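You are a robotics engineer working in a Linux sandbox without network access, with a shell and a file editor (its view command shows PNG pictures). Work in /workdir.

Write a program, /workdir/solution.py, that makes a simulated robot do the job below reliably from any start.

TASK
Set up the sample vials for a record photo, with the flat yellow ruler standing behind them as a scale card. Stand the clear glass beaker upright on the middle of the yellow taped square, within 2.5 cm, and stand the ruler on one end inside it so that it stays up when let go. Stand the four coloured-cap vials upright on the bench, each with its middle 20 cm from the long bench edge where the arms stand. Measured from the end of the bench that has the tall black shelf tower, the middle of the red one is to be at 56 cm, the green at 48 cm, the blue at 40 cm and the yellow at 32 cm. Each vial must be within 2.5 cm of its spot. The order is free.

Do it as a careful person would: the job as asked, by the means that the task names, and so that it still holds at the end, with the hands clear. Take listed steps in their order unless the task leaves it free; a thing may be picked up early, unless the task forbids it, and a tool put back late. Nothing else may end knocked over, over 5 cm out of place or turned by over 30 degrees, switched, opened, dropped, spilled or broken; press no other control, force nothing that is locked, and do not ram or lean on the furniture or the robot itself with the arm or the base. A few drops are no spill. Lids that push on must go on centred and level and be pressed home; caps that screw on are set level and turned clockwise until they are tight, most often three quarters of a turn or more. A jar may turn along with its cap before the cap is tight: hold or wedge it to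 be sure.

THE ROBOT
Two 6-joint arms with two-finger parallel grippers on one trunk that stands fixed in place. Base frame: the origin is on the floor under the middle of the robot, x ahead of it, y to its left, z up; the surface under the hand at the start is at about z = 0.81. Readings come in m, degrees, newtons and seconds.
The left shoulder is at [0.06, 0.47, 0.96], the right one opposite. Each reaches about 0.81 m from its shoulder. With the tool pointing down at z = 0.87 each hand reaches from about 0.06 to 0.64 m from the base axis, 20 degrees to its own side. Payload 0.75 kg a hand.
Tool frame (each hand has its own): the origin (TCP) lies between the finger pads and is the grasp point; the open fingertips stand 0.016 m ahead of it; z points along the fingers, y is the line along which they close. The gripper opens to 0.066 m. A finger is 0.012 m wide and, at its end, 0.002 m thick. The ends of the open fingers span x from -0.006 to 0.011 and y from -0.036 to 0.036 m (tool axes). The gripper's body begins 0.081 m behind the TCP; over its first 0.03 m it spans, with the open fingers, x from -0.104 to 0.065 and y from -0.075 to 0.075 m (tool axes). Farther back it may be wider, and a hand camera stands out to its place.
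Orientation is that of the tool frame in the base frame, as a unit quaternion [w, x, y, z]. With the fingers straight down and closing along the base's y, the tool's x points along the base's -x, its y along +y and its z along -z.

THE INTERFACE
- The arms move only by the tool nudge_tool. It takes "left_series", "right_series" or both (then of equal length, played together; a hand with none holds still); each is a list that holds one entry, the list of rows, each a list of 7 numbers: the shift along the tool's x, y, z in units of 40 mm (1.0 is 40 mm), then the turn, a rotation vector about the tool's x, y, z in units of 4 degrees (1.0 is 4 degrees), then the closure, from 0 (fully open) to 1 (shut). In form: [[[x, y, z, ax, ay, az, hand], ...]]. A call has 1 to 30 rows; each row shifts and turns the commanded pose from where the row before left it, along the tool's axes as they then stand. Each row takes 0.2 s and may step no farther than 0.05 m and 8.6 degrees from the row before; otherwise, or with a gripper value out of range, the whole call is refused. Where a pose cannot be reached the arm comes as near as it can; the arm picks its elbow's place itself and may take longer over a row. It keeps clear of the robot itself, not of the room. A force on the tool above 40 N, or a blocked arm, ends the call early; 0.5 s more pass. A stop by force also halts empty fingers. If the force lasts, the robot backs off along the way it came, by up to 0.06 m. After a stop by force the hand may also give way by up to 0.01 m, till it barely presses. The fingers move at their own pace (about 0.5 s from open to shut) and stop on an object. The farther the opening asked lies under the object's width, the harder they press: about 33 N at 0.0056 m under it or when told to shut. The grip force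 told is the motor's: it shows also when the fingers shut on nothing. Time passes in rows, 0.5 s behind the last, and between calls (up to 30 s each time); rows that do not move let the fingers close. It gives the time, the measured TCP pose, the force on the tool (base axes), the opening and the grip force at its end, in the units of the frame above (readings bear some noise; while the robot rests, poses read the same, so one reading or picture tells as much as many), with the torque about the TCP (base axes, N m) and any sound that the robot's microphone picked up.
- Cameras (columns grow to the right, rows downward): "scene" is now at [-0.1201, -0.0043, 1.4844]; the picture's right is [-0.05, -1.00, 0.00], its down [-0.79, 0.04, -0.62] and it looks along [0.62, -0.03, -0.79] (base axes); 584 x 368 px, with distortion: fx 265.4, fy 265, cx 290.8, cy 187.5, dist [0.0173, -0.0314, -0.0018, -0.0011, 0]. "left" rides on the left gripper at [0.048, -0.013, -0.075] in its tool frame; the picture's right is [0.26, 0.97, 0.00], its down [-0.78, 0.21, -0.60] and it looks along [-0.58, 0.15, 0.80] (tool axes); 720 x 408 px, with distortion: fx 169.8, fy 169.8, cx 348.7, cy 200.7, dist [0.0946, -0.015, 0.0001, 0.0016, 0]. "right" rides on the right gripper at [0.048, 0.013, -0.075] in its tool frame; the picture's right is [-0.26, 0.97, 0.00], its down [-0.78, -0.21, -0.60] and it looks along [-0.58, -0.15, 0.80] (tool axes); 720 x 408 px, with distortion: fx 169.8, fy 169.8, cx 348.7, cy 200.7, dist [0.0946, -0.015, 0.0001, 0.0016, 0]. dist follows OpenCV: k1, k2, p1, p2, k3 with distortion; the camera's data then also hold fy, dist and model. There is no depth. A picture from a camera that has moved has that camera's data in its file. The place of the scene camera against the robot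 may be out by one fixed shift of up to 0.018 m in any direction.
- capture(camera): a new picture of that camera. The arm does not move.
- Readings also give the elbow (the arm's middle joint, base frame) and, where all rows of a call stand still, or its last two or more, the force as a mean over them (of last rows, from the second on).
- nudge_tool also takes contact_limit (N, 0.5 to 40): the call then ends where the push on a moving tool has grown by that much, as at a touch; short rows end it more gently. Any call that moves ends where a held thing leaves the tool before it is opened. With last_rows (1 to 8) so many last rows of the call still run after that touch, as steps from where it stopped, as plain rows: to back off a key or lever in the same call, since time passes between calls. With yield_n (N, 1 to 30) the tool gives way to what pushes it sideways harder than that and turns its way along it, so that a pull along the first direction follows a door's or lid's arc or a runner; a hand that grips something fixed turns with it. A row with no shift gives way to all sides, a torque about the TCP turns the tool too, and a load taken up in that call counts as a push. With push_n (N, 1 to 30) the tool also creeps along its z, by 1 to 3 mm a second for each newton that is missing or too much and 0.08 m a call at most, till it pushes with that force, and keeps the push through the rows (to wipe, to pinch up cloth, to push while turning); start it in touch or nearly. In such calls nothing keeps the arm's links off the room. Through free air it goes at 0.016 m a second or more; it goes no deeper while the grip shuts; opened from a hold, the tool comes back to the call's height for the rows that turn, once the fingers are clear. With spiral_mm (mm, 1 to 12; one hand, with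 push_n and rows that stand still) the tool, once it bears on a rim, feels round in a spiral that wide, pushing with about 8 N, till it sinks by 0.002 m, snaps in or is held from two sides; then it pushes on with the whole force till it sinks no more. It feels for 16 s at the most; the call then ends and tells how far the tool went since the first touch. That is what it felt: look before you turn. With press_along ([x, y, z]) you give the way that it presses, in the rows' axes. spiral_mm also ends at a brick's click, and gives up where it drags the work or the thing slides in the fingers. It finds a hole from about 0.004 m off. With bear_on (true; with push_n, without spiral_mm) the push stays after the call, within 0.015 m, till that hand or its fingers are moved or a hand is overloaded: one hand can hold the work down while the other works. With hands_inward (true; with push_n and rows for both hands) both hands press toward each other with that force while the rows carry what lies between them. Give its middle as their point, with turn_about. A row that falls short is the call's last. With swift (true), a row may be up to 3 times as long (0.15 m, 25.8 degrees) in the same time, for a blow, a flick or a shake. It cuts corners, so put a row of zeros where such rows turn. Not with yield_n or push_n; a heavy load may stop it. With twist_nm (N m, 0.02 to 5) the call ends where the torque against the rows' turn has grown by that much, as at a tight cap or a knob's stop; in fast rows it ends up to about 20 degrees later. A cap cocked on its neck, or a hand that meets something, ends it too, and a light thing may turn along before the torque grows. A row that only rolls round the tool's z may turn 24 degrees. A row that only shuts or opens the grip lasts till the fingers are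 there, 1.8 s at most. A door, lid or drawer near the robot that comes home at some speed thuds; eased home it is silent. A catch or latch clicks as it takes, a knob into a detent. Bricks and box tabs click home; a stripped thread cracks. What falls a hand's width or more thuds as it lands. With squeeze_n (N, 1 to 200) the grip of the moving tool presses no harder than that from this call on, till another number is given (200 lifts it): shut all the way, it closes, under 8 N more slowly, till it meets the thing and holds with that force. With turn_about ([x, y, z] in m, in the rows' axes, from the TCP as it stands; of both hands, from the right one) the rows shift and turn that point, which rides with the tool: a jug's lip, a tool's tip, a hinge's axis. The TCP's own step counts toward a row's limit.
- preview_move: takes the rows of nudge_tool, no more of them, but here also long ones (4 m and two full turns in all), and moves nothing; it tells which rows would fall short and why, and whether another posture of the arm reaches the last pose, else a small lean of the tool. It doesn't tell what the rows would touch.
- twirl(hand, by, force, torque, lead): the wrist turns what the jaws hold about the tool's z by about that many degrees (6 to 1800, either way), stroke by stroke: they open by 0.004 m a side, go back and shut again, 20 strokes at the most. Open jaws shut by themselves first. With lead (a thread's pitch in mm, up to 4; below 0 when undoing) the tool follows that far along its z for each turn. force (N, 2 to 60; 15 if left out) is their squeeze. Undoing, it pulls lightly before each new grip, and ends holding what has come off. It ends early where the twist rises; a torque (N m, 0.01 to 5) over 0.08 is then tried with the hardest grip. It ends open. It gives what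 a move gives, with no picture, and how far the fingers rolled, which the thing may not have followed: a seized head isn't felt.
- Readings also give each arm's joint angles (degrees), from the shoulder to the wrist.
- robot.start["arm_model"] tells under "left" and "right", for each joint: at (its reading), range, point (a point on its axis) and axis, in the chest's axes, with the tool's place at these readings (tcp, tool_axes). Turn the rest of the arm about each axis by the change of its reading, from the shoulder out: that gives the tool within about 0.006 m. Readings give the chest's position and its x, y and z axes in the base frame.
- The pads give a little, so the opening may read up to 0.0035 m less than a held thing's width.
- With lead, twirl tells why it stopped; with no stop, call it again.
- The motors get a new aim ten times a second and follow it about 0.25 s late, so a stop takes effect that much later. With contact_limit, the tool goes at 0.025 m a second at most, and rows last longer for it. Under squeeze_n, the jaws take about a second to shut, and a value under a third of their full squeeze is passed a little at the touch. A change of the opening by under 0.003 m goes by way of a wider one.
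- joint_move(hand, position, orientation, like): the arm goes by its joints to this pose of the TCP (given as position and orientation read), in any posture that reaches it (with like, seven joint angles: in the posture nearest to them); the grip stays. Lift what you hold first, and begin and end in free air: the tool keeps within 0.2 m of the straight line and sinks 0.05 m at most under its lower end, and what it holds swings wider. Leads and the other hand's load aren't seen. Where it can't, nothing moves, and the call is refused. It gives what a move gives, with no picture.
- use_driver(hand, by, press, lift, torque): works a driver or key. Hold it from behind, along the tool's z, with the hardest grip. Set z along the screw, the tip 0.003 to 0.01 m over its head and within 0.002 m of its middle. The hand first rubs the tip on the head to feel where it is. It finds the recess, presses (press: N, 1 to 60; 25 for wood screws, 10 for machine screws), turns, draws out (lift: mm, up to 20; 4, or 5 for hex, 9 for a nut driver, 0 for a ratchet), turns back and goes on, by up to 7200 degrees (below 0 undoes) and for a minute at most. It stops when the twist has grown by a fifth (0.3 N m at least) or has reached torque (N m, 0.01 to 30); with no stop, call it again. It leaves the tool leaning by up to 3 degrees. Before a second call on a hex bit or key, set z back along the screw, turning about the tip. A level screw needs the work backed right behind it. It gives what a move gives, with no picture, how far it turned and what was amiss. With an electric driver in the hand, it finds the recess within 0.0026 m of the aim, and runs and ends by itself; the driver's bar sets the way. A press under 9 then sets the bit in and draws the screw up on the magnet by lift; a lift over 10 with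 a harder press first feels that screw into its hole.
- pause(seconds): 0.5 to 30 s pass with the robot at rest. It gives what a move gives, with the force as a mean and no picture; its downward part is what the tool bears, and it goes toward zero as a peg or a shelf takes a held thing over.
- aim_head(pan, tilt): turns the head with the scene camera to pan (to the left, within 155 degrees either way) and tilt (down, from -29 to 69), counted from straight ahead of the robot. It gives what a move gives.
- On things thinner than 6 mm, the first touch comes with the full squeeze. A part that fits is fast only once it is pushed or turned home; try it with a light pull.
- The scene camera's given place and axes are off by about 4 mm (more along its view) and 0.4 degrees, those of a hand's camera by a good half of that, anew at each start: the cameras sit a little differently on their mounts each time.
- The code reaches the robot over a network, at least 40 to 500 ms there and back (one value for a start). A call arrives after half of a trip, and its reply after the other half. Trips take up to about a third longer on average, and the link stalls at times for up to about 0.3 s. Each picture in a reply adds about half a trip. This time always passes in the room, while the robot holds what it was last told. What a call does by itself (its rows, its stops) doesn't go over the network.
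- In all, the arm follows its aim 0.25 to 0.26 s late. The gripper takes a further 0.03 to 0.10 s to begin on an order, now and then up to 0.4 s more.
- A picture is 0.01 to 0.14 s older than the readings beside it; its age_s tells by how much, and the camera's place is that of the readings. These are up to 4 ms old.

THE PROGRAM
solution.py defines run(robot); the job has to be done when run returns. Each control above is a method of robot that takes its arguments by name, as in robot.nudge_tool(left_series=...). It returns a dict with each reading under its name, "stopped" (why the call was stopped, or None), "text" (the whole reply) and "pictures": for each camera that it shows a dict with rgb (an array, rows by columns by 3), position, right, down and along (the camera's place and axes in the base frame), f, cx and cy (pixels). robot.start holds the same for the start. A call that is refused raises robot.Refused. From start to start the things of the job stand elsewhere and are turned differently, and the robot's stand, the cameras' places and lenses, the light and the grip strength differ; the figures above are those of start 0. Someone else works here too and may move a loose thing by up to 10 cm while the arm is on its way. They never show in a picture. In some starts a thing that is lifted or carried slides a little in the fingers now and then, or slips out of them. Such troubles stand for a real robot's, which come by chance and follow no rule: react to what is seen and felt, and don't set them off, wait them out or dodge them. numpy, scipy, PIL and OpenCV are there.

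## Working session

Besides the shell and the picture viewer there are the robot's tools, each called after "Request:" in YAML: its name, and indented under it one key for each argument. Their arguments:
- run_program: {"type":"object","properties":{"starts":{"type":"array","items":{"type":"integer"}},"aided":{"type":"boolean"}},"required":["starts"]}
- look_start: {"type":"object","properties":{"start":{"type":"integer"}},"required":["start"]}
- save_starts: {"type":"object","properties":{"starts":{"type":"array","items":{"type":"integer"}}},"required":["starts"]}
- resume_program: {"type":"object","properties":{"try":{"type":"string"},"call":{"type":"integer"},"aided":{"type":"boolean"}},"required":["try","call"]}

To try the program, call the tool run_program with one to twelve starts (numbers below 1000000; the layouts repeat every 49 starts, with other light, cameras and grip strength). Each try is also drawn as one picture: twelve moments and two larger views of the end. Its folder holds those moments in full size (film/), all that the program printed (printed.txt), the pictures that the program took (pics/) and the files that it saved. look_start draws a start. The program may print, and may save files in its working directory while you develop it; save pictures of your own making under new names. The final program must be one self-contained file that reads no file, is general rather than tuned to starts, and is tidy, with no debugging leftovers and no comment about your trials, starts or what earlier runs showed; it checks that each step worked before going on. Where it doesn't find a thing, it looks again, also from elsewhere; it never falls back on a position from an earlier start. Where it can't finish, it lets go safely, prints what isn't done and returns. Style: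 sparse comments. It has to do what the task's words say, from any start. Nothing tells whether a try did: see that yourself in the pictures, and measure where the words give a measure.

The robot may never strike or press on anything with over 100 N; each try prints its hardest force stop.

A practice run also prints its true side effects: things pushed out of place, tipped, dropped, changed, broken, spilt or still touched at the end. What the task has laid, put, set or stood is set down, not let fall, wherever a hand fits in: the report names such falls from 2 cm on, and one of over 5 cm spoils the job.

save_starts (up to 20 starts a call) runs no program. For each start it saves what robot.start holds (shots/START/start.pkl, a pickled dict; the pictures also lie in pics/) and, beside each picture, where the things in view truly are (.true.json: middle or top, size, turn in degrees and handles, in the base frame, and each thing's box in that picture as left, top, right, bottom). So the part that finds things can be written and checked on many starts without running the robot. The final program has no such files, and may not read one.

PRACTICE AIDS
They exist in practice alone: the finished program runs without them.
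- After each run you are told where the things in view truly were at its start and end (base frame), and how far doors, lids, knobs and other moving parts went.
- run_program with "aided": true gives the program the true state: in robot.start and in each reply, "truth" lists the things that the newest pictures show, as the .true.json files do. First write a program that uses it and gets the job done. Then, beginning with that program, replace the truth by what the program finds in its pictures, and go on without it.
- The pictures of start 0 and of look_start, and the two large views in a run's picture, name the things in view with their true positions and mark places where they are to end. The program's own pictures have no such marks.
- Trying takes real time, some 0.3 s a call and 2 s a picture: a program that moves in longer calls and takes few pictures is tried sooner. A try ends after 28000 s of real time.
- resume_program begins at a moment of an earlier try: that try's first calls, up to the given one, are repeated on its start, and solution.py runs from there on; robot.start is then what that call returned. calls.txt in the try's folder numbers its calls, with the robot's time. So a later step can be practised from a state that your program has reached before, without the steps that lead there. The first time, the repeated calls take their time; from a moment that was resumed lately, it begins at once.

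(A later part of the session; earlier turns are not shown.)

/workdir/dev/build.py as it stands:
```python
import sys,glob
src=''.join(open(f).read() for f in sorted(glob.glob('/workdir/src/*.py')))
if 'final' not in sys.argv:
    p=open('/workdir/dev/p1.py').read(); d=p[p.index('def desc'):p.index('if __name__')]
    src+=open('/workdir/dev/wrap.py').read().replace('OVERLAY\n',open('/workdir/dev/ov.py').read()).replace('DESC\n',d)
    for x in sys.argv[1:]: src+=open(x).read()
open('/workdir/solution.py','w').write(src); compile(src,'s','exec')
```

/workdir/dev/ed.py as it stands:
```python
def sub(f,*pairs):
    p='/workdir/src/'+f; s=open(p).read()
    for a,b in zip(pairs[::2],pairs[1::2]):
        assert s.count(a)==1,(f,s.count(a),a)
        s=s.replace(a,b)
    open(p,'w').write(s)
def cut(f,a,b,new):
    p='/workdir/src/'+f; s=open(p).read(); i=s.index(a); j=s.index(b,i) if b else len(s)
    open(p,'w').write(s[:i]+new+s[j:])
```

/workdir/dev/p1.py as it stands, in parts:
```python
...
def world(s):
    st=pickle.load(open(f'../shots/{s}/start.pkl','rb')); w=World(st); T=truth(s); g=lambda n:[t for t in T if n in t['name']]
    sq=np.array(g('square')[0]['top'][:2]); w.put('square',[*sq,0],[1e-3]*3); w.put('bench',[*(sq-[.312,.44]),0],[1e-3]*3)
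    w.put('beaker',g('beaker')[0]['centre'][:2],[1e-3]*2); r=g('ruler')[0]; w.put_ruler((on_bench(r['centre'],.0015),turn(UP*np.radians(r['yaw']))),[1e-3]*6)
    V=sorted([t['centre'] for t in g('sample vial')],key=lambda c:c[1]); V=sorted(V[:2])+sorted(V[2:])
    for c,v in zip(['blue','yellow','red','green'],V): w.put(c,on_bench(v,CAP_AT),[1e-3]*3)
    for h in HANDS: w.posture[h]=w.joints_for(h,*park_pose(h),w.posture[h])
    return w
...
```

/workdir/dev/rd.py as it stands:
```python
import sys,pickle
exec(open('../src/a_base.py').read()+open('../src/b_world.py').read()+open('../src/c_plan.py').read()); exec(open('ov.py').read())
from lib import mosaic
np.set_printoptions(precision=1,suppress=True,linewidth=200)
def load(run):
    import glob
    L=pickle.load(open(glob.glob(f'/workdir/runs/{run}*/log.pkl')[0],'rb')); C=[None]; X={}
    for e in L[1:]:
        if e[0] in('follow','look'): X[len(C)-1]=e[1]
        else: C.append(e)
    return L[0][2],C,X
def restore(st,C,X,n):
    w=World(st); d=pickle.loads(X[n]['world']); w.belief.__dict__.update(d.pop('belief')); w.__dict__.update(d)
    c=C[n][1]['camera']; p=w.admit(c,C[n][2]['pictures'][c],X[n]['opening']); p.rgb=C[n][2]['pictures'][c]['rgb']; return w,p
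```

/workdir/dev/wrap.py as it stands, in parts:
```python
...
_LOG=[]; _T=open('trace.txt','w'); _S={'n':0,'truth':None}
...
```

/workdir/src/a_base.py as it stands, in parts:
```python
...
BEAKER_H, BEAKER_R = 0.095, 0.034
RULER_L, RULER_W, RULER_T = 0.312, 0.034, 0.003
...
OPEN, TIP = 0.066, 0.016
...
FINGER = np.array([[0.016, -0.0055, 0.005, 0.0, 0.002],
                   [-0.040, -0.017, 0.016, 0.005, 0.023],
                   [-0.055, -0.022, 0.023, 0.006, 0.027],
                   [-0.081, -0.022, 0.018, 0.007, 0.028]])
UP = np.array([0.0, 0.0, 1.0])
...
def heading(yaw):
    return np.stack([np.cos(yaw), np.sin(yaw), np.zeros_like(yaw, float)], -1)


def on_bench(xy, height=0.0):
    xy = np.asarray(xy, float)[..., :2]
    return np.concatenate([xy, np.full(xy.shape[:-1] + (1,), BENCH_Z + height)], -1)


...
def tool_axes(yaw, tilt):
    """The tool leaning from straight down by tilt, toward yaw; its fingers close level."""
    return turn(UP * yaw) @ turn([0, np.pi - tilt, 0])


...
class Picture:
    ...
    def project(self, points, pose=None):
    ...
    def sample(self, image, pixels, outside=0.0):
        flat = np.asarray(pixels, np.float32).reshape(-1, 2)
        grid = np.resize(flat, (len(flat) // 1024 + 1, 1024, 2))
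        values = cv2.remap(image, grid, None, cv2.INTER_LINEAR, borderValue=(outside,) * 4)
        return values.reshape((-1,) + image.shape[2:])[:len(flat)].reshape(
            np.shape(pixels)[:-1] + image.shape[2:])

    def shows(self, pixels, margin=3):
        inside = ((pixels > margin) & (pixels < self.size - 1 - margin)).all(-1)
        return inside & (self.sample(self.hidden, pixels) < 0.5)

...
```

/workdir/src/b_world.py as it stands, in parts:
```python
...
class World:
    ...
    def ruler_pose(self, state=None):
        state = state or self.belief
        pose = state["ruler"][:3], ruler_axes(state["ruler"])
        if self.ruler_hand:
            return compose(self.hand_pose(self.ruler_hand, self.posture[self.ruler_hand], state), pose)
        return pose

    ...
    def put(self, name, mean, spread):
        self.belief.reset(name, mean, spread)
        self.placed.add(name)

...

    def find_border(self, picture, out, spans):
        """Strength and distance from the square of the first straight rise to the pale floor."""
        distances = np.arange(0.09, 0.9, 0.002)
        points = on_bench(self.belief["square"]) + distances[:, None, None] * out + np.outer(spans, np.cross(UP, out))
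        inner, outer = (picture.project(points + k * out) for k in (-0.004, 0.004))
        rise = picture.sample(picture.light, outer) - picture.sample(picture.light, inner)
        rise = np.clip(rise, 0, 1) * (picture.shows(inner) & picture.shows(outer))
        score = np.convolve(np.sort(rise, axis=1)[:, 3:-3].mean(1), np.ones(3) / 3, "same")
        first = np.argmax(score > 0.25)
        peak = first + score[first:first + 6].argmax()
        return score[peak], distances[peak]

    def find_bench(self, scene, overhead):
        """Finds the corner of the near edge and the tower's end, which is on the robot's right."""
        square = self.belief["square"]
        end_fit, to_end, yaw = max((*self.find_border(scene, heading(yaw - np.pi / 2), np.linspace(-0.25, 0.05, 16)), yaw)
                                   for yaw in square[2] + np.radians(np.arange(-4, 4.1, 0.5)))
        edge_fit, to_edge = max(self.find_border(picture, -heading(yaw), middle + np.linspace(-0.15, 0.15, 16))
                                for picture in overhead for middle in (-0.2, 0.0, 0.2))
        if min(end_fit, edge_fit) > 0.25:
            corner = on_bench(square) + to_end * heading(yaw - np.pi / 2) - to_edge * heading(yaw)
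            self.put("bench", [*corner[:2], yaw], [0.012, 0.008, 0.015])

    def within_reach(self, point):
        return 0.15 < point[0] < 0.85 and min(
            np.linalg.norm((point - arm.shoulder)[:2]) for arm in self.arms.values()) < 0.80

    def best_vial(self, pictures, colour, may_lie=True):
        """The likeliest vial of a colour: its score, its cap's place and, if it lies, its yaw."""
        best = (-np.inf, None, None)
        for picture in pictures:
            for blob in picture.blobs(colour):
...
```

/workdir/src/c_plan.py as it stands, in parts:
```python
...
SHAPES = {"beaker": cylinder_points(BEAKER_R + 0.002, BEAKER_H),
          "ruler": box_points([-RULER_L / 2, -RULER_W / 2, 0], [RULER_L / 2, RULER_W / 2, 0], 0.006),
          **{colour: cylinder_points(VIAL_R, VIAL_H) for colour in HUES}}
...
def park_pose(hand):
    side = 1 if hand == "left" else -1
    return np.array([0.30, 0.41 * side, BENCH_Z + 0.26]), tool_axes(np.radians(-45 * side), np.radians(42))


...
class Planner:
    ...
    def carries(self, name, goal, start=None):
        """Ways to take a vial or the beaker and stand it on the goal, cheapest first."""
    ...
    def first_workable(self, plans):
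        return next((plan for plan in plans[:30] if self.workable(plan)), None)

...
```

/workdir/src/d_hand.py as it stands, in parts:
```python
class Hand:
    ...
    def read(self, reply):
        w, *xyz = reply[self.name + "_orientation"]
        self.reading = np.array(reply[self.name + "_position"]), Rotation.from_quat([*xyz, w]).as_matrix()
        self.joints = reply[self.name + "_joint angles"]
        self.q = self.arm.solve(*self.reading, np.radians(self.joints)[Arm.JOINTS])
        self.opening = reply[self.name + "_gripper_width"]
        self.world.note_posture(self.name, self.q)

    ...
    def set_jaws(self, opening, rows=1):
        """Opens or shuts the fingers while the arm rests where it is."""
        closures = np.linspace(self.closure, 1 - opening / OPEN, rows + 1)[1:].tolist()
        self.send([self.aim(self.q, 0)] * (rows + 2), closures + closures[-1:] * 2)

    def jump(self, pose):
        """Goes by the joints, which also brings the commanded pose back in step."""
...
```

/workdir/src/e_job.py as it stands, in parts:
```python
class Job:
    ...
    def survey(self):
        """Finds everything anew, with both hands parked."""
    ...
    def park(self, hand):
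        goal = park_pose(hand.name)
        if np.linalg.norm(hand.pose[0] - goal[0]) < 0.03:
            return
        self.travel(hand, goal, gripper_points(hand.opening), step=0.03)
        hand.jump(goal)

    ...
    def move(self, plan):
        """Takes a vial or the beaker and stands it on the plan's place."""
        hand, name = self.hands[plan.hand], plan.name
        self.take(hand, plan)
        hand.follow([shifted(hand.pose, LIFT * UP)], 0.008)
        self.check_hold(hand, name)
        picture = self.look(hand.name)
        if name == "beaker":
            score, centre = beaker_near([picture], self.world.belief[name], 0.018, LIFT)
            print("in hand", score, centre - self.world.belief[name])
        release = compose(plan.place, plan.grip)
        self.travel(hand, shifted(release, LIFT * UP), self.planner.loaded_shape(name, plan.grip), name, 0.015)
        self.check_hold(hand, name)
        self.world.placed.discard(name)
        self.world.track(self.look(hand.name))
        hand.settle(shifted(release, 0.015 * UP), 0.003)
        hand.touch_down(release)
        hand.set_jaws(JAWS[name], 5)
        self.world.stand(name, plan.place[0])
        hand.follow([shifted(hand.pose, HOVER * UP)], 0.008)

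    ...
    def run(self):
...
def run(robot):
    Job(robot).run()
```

View /workdir/view/a.png

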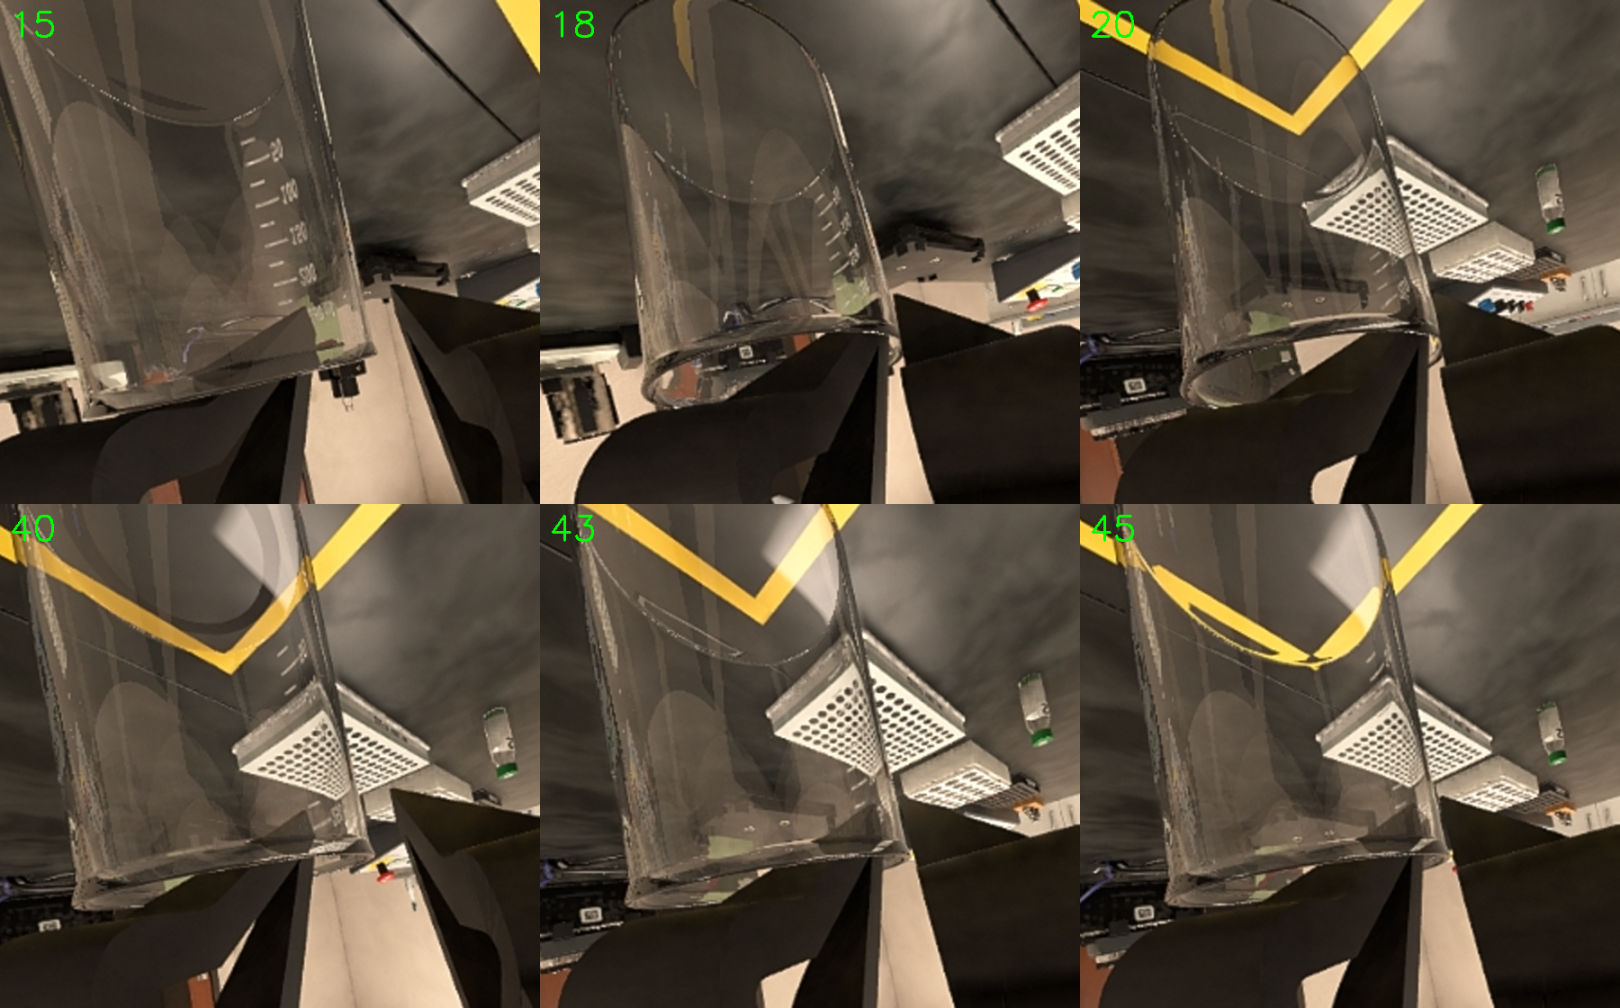

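```bash
cd /workdir/dev; python3 - <<'EOF'
from ed import *
cut('b_world.py','    def find_border','    def within_reach','''    def find_border(self, picture, out, spans):
        """Strength and distance from the square of the first straight rise to the wide, pale floor."""
        distances = np.arange(0.09, 0.9, 0.002)
        points = on_bench(self.belief["square"]) + distances[:, None, None] * out + np.outer(spans, np.cross(UP, out))
        pixels = [picture.project(points + k * out) for k in (-0.004, 0.004, 0.05)]
        inner, outer, beyond = (picture.sample(picture.light, where) for where in pixels)
        beyond = np.where(picture.shows(pixels[2]), beyond, outer)
        rise = np.clip(np.minimum(outer, beyond) - inner, 0, 1) * picture.shows(pixels[0]) * picture.shows(pixels[1])
        if "ruler" in self.placed:
            middle, axes = self.ruler_pose()
            rise *= (np.abs((points - middle) @ axes)[..., :2] > [RULER_L / 2 + 0.015, RULER_W / 2 + 0.015]).any(-1)
        score = np.convolve(np.sort(rise, axis=1)[:, 3:-3].mean(1), np.ones(3) / 3, "same")
        first = np.argmax(score > 0.25)
        peak = first + score[first:first + 6].argmax()
        return score[peak], distances[peak]

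    def find_bench(self, scene, overhead):
        """Finds the corner of the near edge and the tower's end, which is on the robot's right."""
        square, along = self.belief["square"], np.linspace(-0.15, 0.15, 16)
        end_fit, to_end, yaw = max((*self.find_border(scene, heading(yaw - np.pi / 2), along - 0.1), yaw)
                                   for yaw in square[2] + np.radians(np.arange(-4, 4.1, 0.5)))
        edges = [self.find_border(picture, -heading(yaw), along + middle)
                 for picture in overhead for middle in (-0.3, -0.15, 0.0, 0.15, 0.3)]
        self.edges = edges
        edges = [distance for fit, distance in edges if fit > 0.25]
        agreeing = max(([d for d in edges if abs(d - one) < 0.015] for one in edges), key=len, default=[])
        if end_fit > 0.25 and len(agreeing) > max(1, len(edges) / 2):
            corner = on_bench(square) + to_end * heading(yaw - np.pi / 2) - np.mean(agreeing) * heading(yaw)
            self.put("bench", [*corner[:2], yaw], [0.012, 0.008, 0.015])

''')
EOF
cat > s1.py <<'EOF'
exec(open('rd.py').read()); exec(open('../src/d_hand.py').read()+open('../src/e_job.py').read())
class Replay:
    def __init__(s,st,pics): s.start=st; s.pics=pics
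    def capture(s,camera): return {'pictures':{camera:s.pics[camera]}}
def first(run):
    if run.startswith('006'):
        L=pickle.load(open(f'../runs/{run}/log.pkl','rb')); st=L[0][2]; C=L
    else: st,C,X=load(run); C=C[1:]
    pics={}
    for n,k,o in C:
        if 'left_position' in o: last=o
        if n=='capture': pics[k['camera']]=o['pictures'][k['camera']]
        if len(pics)==3: break
    j=Job(Replay(st,pics))
    for h in j.hands.values(): h.read(last)
    j.survey(); return j
if __name__=='__main__':
  for r in sys.argv[1:]:
    j=first(r); w=j.world
    print(r,[round(d*1e3) for f,d in w.edges if f>.25],(w.belief['square'][:2]-w.belief['bench'][:2])*1e3 if 'bench' in w.placed else None,sorted(set(SHAPES)-w.placed))
EOF
python3 s1.py 008 006_start{0,1,3,5,7,9,10,11,16,17}
cat > x1.py <<'EOF'

def _exp(self):
    global beaker_grips
    self.robot.aim_head(pan=-3, tilt=50)
    for hand in self.hands.values(): hand.jump(park_pose(hand.name))
    self.survey(); w=self.world; hand=self.hands['right']
    sq=w.belief['square'][:2].copy(); goals=[sq+[0,-0.07],sq+[0,0]]
    for k,(tilt,depth,frac) in enumerate([(56,.015,.42),(56,.011,.5),(56,.015,.65),(56,.011,.65),(50,.013,.5),(50,.017,.62),(43,.016,.5),(43,.020,.6),(35,.022,.5),(25,.024,.5),(56,.015,.2)]):
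        def beaker_grips():
            axes = tool_axes(0.0, np.radians(tilt))
            corner = np.array([frac * depth * np.tan(np.radians(tilt + 11)), (BEAKER_R - 0.002), BEAKER_H - depth])
            yield 0,(corner - axes @ [FINGER[0, 2], 0, TIP], axes)
        g=goals[k%2]; plan=self.planner.first_workable(self.planner.carries('beaker',g))
        if not plan: print(tilt,'no plan'); continue
        n=len(_LOG); self.move(plan); self.park(hand); hand.set_jaws(OPEN)
        ws=[round(o['right_gripper_width']*1e3,1) for a,b,o in _LOG[n:] if 'right_gripper_width' in o and o['right_gripper_width']<.02]
        self.survey(); print(tilt,depth,frac,ws[0],ws[1],ws[-1],plan.place[1][:2,:2].T@(w.belief['beaker']-g)*1e3)
Job.run=_exp
EOF
python3 - <<'EOF'
from ed import *
sub('e_job.py','''            print("in hand", score, centre - self.world.belief[name])
''','')
EOF
python3 build.py x1.py
```

```text
008 [306, 308, 308, 306, 306, 306, 308] [305.3 436.4] []
006_start0 [306, 316, 316, 316, 316, 308, 308, 370] [306.3 435.2] []
006_start1 [308, 314, 318, 320, 316, 314, 308, 308, 308] [308.8 434. ] []
006_start3 [336, 310, 312, 314, 310, 326, 320, 308] [314.3 433.7] []
006_start5 [310, 314, 318, 318, 308, 306] [321.5 431.3] []
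006_start7 [308, 316, 318, 318, 316, 310, 310] [310.6 434.7] []
006_start9 [312, 318, 318, 322, 320, 318, 310, 308] [313.  433.5] []
006_start10 [306, 308, 314, 316, 320, 318, 310, 308, 308] [315.9 432.8] []
006_start11 [308, 308, 322, 320, 316, 312, 310] [308.2 437.2] []
006_start16 [302, 306, 318, 310, 310, 308] [311.7 431.6] []
006_start17 [310, 316, 316, 318, 306, 304] [321.9 433.3] []
```

Request:
run_program:
  starts: [11]
  aided: true

```text
start 11: the program ran to its end; ended at 141 s after 66 calls; force stops 0; side effects: beaker is still touched; picture: runs/009_start11/film.png
truly, at the start (base frame, m): sample vial middle [0.427, 0.046, 0.833], turned 111.0 degrees; black bench top [0.588, 0.015, 0.81], turned -90.0 degrees; sample vial middle [0.496, 0.038, 0.833], turned 172.0 degrees; lab beaker middle [0.707, -0.234, 0.857], turned 55.0 degrees; yellow taped square top [0.542, -0.16, 0.81], turned -90.0 degrees; ruler middle [0.336, -0.241, 0.811], turned -85.0 degrees; sample vial middle [0.404, -0.378, 0.833], turned 61.0 degrees; sample vial middle [0.486, -0.378, 0.833], turned 44.0 degrees
truly, at the end (base frame, m): sample vial middle [0.427, 0.046, 0.833], turned 111.0 degrees; black bench top [0.588, 0.015, 0.81], turned -90.0 degrees; sample vial middle [0.496, 0.038, 0.833], turned 172.0 degrees; lab beaker middle [0.559, -0.151, 0.859], turned 93.0 degrees; yellow taped square top [0.542, -0.16, 0.81], turned -90.0 degrees; ruler middle [0.336, -0.241, 0.811], turned -85.0 degrees; sample vial middle [0.404, -0.378, 0.833], turned 61.0 degrees; sample vial middle [0.486, -0.378, 0.833], turned 44.0 degrees; microplate lid middle [0.604, -0.01, 0.823], turned -90.0 degrees; microplate middle [0.604, -0.01, 0.817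], turned -90.0 degrees; vial rack middle [0.617, 0.16, 0.824], turned -90.0 degrees; front clamp jaw middle [0.88, 0.013, 0.925], slid to -0.0011 (shut -0.001, open 0.003); vial clamp module middle [0.908, 0.013, 0.875], turned -90.0 degrees; glass vial middle [0.901, 0.013, 0.962], turned -60.0 degrees; rear clamp jaw middle [0.923, 0.013, 0.925], slid to -0.0011 (shut -0.001, open 0.003); twenty gram test weight middle [0.612, 0.476, 0.827], turned -90.0 degrees
truly, parts that move: front clamp jaw slides from -1 (shut) to 3 (open) mm: -1.1 at the start, -1.1 to -1.1 on the way, -1.1 at the end; rear clamp jaw slides from -1 (shut) to 3 (open) mm: -1.1 at the start, -1.1 to -1.1 on the way, -1.1 at the end
56 0.015 0.42 9.3 7.1 7.0 [ 7.9 -1.8]
56 0.011 0.5 6.5 6.0 5.9 [8.1 3.3]
CRASH ^^^
  File "solution.py", line 1273, in take
    self.check_hold(hand, name)
    ~~~~~~~~~~~~~~~^^^^^^^^^^^^
  File "solution.py", line 1279, in check_hold
    raise Trouble(f"the {hand.name} hand has no proper hold of the {name}")
<run_path>.Trouble: the right hand has no proper hold of the beaker
```

```bash
cd /workdir; wc -l src/*.py dev/*.py; cat src/a_base.py
```

```text
   351 src/a_base.py
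   497 src/b_world.py
   233 src/c_plan.py
    89 src/d_hand.py
   185 src/e_job.py
    21 dev/a1.py
    21 dev/a2.py
    64 dev/base.py
     7 dev/build.py
    16 dev/e1.py
    34 dev/e2.py
    28 dev/e3.py
    26 dev/e4.py
     9 dev/ed.py
    12 dev/fit1.py
    22 dev/kin.py
    44 dev/lib.py
    15 dev/mo.py
    17 dev/ov.py
    31 dev/p1.py
    80 dev/pnp.py
    14 dev/rd.py
    20 dev/s1.py
    38 dev/t1.py
     9 dev/t2.py
    13 dev/t3.py
    21 dev/t4.py
    12 dev/t5.py
    11 dev/tab.py
    47 dev/wrap.py
    18 dev/x1.py
  2005 total
"""Sets up four sample vials and a ruler standing in a beaker for a record photo.

One filter estimates the things on the bench together with the errors of the cameras and
the arms. Every grasp is aimed from fresh pictures, and every result is looked at again.
"""
import collections
import itertools

import cv2
import numpy as np
from scipy.spatial import cKDTree
from scipy.spatial.transform import Rotation

BENCH_Z = 0.81
ROW_FROM_EDGE = 0.20
ROW_FROM_END = {"red": 0.56, "green": 0.48, "blue": 0.40, "yellow": 0.32}

VIAL_H, VIAL_R, CAP_R, CAP_AT = 0.046, 0.0075, 0.0068, 0.0445
BEAKER_H, BEAKER_R = 0.095, 0.034
RULER_L, RULER_W, RULER_T = 0.312, 0.034, 0.003
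TAPE_AT, TAPE_W = 0.049, 0.008
HUES = {"red": (0, 20), "yellow": (54, 29), "green": (138, 35), "blue": (213, 25)}

HANDS = ("left", "right")
OPEN, TIP = 0.066, 0.016
# Finger sections in the tool frame: z, x from, x to, then y from, y to beyond the pad.
FINGER = np.array([[0.016, -0.0055, 0.005, 0.0, 0.002],
                   [-0.040, -0.017, 0.016, 0.005, 0.023],
                   [-0.055, -0.022, 0.023, 0.006, 0.027],
                   [-0.081, -0.022, 0.018, 0.007, 0.028]])
UP = np.array([0.0, 0.0, 1.0])


class Trouble(Exception):
    """A step did not go as planned."""


def unit(v):
    return v / np.maximum(np.linalg.norm(v, axis=-1, keepdims=True), 1e-12)


def turn(vector):
    return cv2.Rodrigues(np.array(vector, float))[0]


def turn_of(matrix):
    return Rotation.from_matrix(matrix).as_rotvec()


def heading(yaw):
    return np.stack([np.cos(yaw), np.sin(yaw), np.zeros_like(yaw, float)], -1)


def on_bench(xy, height=0.0):
    xy = np.asarray(xy, float)[..., :2]
    return np.concatenate([xy, np.full(xy.shape[:-1] + (1,), BENCH_Z + height)], -1)


def wrap(angle, period=2 * np.pi):
    return (angle + period / 2) % period - period / 2


def tool_axes(yaw, tilt):
    """The tool leaning from straight down by tilt, toward yaw; its fingers close level."""
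    return turn(UP * yaw) @ turn([0, np.pi - tilt, 0])


def ruler_axes(state):
    return turn(UP * state[3]) @ turn([0, state[4], 0]) @ turn([state[5], 0, 0])


def compose(frame, pose):
    return frame[0] + frame[1] @ pose[0], frame[1] @ pose[1]


def relative(frame, pose):
    return frame[1].T @ (pose[0] - frame[0]), frame[1].T @ pose[1]


def shifted(pose, vector):
    return pose[0] + vector, pose[1]


def carried(pose, points):
    return points @ pose[1].T + pose[0]


def facing(pose):
    return np.arctan2(-pose[1][0, 1], pose[1][1, 1])


def blend(a, b, share):
    return a[0] + share * (b[0] - a[0]), turn(share * turn_of(b[1] @ a[1].T)) @ a[1]


def trace(waypoints, step):
    """Poses after the first waypoint, at most step apart; a turn counts as a 0.25 m lever's arc."""
    poses = []
    for a, b in zip(waypoints, waypoints[1:]):
        length = max(np.linalg.norm(b[0] - a[0]), 0.25 * np.linalg.norm(turn_of(b[1] @ a[1].T)))
        count = int(np.ceil(length / step))
        poses += [blend(a, b, (k + 1) / count) for k in range(count)]
    return poses or [waypoints[-1]]


class Arm:
    """Kinematics of one arm, in radians and the base frame."""

    JOINTS = [0, 1, 3, 4, 5, 6]

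    def __init__(self, model, chest):
        pick = lambda key: np.array(model[key], float)[self.JOINTS]
        self.zero, self.range = np.radians(pick("at")), np.radians(pick("range"))
        self.axes, self.points = unit(pick("axis")), pick("point") + chest
        self.tcp = np.array(model["tcp"]) + chest
        self.tool = Rotation.from_matrix(np.array(model["tool_axes"]).T).as_matrix()
        self.shoulder = self.points[1]
        self.wrist_back = np.linalg.norm(self.tcp - self.points[4])
        self.links = np.linalg.norm(np.diff(self.points[[1, 2, 4]], axis=0), axis=1)

    def chain(self, q):
        R, t, axes, points = np.eye(3), np.zeros(3), [], []
        for axis, point, angle in zip(self.axes, self.points, q - self.zero):
            axes.append(R @ axis)
            points.append(R @ point + t)
            R = R @ turn(axis * angle)
            t = points[-1] - R @ point
        return R @ self.tcp + t, R @ self.tool, np.array(axes), np.array(points)

    def pose(self, q):
        return self.chain(q)[:2]

    def jacobian(self, q):
        p, _, axes, points = self.chain(q)
        return np.vstack([np.cross(axes, p - points).T, axes.T])

    def solve(self, p, R, q):
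        q = np.array(q, float)
        for _ in range(40):
            here, now, axes, points = self.chain(q)
            error = np.r_[p - here, 0.2 * turn_of(R @ now.T)]
            if np.linalg.norm(error) < 2e-5:
                break
            J = np.vstack([np.cross(axes, here - points).T, 0.2 * axes.T])
            step = np.linalg.solve(J.T @ J + 2e-5 * np.eye(6), J.T @ error)
            q += step / max(1.0, np.abs(step).max() / 0.3)
        return q

    def azimuth(self, p):
        return np.arctan2(p[1] - self.shoulder[1], p[0] - self.shoulder[0])

    def wrist(self, p, R):
        return p - self.wrist_back * R[:, 2] - self.shoulder

    def bend(self, p, R):
        """Angle between the forearm and the tool; the wrist is singular where it is zero."""
        wrist = self.wrist(p, R)
        length, (upper, fore) = np.linalg.norm(wrist), self.links
        cosine = np.clip((fore ** 2 + length ** 2 - upper ** 2) / (2 * fore * length), -1, 1)
        forearm = turn(unit(np.cross(UP, wrist)) * np.arccos(cosine)) @ unit(wrist)
        return np.arccos(np.clip(forearm @ R[:, 2], -1, 1))


class Picture:
    """A white-balanced picture with its lens; position and axes are the best known pose."""

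    def __init__(self, camera, data):
        self.camera = camera
        self.position = self.read_position = np.array(data["position"], float)
        axes = np.array([data["right"], data["down"], data["along"]], float).T
        self.axes = self.read_axes = Rotation.from_matrix(axes).as_matrix()
        self.f = np.array([data["f"], data.get("fy", data["f"])], float)
        self.centre = np.array([data["cx"], data["cy"]], float)
        self.dist = np.array(data.get("dist", np.zeros(5)), float)
        rgb = np.asarray(data["rgb"], np.float32)
        self.size = np.array(rgb.shape[1::-1])
        self.hidden = np.zeros(rgb.shape[:2], np.float32)
        self.widest = np.linalg.norm(self.rays([[0, 0], self.size], np.eye(3))[:, :2], axis=1).max()

        glare = np.clip((rgb[..., :2].min(2) - 235) / 15, 0, 1)
        grey = rgb.mean(2)
        low, high = np.percentile(grey, [15, 60])
        cast = np.median(rgb[(grey >= low) & (grey <= high)], axis=0) + 1.0
        rgb = rgb * (cast.mean() / cast)
        self.grey = rgb.mean(2)
        self.light = np.log(self.grey + 12.0)
        self.warmth = (rgb @ [0.5, 0.5, -0.6]).astype(np.float32)
        rgb = cv2.GaussianBlur(rgb, (0, 0), 0.6)
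        hue = cv2.cvtColor(rgb, cv2.COLOR_RGB2HSV)[..., 0]
        chroma, value = rgb.max(2) - rgb.min(2), rgb.max(2)
        self.tint, self.vivid = {}, {}
        for name, (middle, half) in HUES.items():
            fits = np.clip(3.0 - 3.0 * np.abs(wrap(hue - middle, 360.0)) / half + 0.75, 0, 1)
            self.tint[name] = (chroma * fits).astype(np.float32)
            self.vivid[name] = self.tint[name] / (value + 50.0)
        self.yellowish = np.maximum(np.clip(self.vivid["yellow"] / 0.15, 0, 1), glare)
        self.cache = {}

    def project(self, points, pose=None):
        position, axes = pose or (self.position, self.axes)
        local = (points - position) @ axes
        depth = np.maximum(local[..., 2], 1e-6)
        x, y = local[..., 0] / depth, local[..., 1] / depth
        r2 = x * x + y * y
        beyond = r2 > 1.2 * self.widest ** 2
        r2 = np.where(beyond, 0.0, r2)
        k1, k2, p1, p2, k3 = self.dist
        gain = 1 + r2 * (k1 + r2 * (k2 + r2 * k3))
        bent = np.stack([x * gain + 2 * p1 * x * y + p2 * (r2 + 2 * x * x),
                         y * gain + 2 * p2 * x * y + p1 * (r2 + 2 * y * y)], -1)
        return np.where(beyond[..., None], -1e4, bent * self.f + self.centre)

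    def rays(self, pixels, axes=None):
        flat = ((np.array(pixels, float) - self.centre) / self.f).reshape(-1, 1, 2)
        flat = cv2.undistortPointsIter(flat, np.eye(3), self.dist, None, None, (3, 50, 1e-8))
        return np.c_[flat[:, 0], np.ones(len(flat))] @ (self.axes if axes is None else axes).T

    def at_height(self, pixel, height):
        ray = self.rays([pixel])[0]
        return self.position + ray * (BENCH_Z + height - self.position[2]) / min(ray[2], -1e-3)

    def sample(self, image, pixels, outside=0.0):
        flat = np.asarray(pixels, np.float32).reshape(-1, 2)
        grid = np.resize(flat, (len(flat) // 1024 + 1, 1024, 2))
        values = cv2.remap(image, grid, None, cv2.INTER_LINEAR, borderValue=(outside,) * 4)
        return values.reshape((-1,) + image.shape[2:])[:len(flat)].reshape(
            np.shape(pixels)[:-1] + image.shape[2:])

    def shows(self, pixels, margin=3):
        inside = ((pixels > margin) & (pixels < self.size - 1 - margin)).all(-1)
        return inside & (self.sample(self.hidden, pixels) < 0.5)

    def hide(self, points):
        pixels = self.project(points)
        pixels = pixels[pixels[:, 0] > -5e3]
        if len(pixels) > 2:
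            hull = cv2.convexHull(pixels.round().astype(np.int32))
            cv2.fillConvexPoly(self.hidden, hull, 1.0)
            cv2.polylines(self.hidden, [hull], True, 1.0, 7)

    def normals(self, points, along, outward=None):
        """Unit normals in the picture of lines through the points."""
        pixels = self.project(points)
        tangent = unit(self.project(points + 1e-4 * along) - pixels)
        normal = np.stack([-tangent[..., 1], tangent[..., 0]], -1)
        if outward is not None:
            out = self.project(points + 1e-4 * outward) - pixels
            normal *= np.sign((normal * out).sum(-1, keepdims=True))
        return normal

    def pixel_size(self, points):
        """Pixels per metre at the points, across the line of sight."""
        sight = unit(points - self.position)
        first = unit(np.cross(sight, self.axes[:, 1]))
        steps = [self.project(points + 1e-3 * way) - self.project(points)
                 for way in (first, np.cross(sight, first))]
        return np.sqrt(np.abs(np.linalg.det(np.stack(steps, -1)))) / 1e-3

    def blobs(self, colour):
        """Rows of column, row, diameter and vividness of the round patches of a cap colour."""
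        if colour not in self.cache:
            tint, vivid = self.tint[colour], self.vivid[colour]
            crest = cv2.dilate(tint, np.ones((7, 7), np.uint8))
            mask = (vivid > 0.085) & (tint > 0.45 * crest)
            count, labels, stats, _ = cv2.connectedComponentsWithStats(mask.astype(np.uint8))
            found = []
            for label in range(1, count):
                left, top, width, height, area = stats[label]
                if area < 3 or max(width, height) > 70:
                    continue
                box = np.s_[top:top + height, left:left + width]
                rows, columns = np.nonzero(labels[box] == label)
                weight = tint[box][rows, columns]
                vividness = np.percentile(vivid[box][rows, columns], 80)
                middle = np.array([columns @ weight, rows @ weight]) / weight.sum()
                if area > 30:
                    shape = cv2.moments(cv2.convexHull(np.c_[columns, rows].astype(np.int32)))
                    if shape["m00"] > 15:
                        middle = np.array([shape["m10"], shape["m01"]]) / shape["m00"]
                        area = shape["m00"] + width + height
                if vividness > 0.12 and max(width, height) < 2.2 * np.sqrt(area) + 1:
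                    found.append([*(middle + [left, top]), np.sqrt(area * 4 / np.pi), vividness])
            self.cache[colour] = np.array(found).reshape(-1, 4)
        return self.cache[colour]

    def gaps(self, name):
        """Each pixel's distance from the nearest one that may belong to the named thing."""
        mask = np.zeros(self.hidden.shape, np.uint8)
        if name in HUES:
            columns, rows = self.blobs(name)[:, :2].round().astype(int).T
            mask[rows, columns] = 1
        else:
            crest = cv2.dilate(self.warmth, np.ones((5, 5)))
            mask[(self.yellowish > 0.7) & (self.warmth > 0.6 * crest)] = 1
            if name == "ruler":
                mask -= cv2.erode(mask, np.ones((3, 3), np.uint8))
        return np.minimum(cv2.distanceTransform(1 - mask, cv2.DIST_L2, 3), 1e3)

    def grain(self):
        """Direction of the fine edges at each pixel as a doubled angle, saturating in strength."""
        if "grain" not in self.cache:
            light = cv2.GaussianBlur(self.light, (0, 0), 0.6)
            gx, gy = (cv2.Scharr(light, cv2.CV_32F, k, 1 - k) for k in (1, 0))
            tensor = cv2.GaussianBlur(np.dstack([gx * gx - gy * gy, 2 * gx * gy, gx * gx + gy * gy]),
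                                      (0, 0), 0.9)
            floor = 6.0 * np.median(tensor[..., 2][self.hidden < 0.5][::7])
            self.cache["grain"] = tensor[..., :2] / (tensor[..., 2:] + floor) * (1 - self.hidden[..., None])
        return self.cache["grain"]

    def edginess(self, points, along):
        normal = self.normals(points, along)
        grain = self.sample(self.grain(), self.project(points))
        return (grain[..., 0] * (normal[..., 0] ** 2 - normal[..., 1] ** 2)
                + grain[..., 1] * 2 * normal[..., 0] * normal[..., 1])


class Belief:
    """A Gaussian over named blocks of numbers."""

    def __init__(self):
        self.mean, self.cov, self.index = np.zeros(0), np.zeros((0, 0)), {}

    def __getitem__(self, name):
        return self.mean[self.index[name]]

    def reset(self, name, mean, spread):
        if name not in self.index:
            self.index[name] = len(self.mean) + np.arange(len(mean))
            self.mean, self.cov = np.pad(self.mean, (0, len(mean))), np.pad(self.cov, (0, len(mean)))
        index = self.index[name]
        self.mean[index] = mean
        self.cov[index], self.cov[:, index] = 0.0, 0.0
        self.cov[np.ix_(index, index)] = spread if np.ndim(spread) == 2 else np.diag(np.square(spread))

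    def fade(self, name, keep, sigma):
        index = self.index[name]
        self.mean[index] *= keep
        self.cov[index] *= keep
        self.cov[:, index] *= keep
        self.cov[index, index] += (1 - keep ** 2) * np.square(sigma)

    def gain(self, index, J):
        """Kalman gain for rows J over the numbers at index, scaled to unit noise."""
        inner = np.eye(len(index)) + J.T @ J @ self.cov[np.ix_(index, index)]
        return self.cov[:, index] @ np.linalg.solve(inner, J.T)

    def absorb(self, index, J, innovation):
        gain = self.gain(index, J)
        self.mean += gain @ innovation
        self.cov -= gain @ J @ self.cov[index]
        self.cov = (self.cov + self.cov.T) / 2
```

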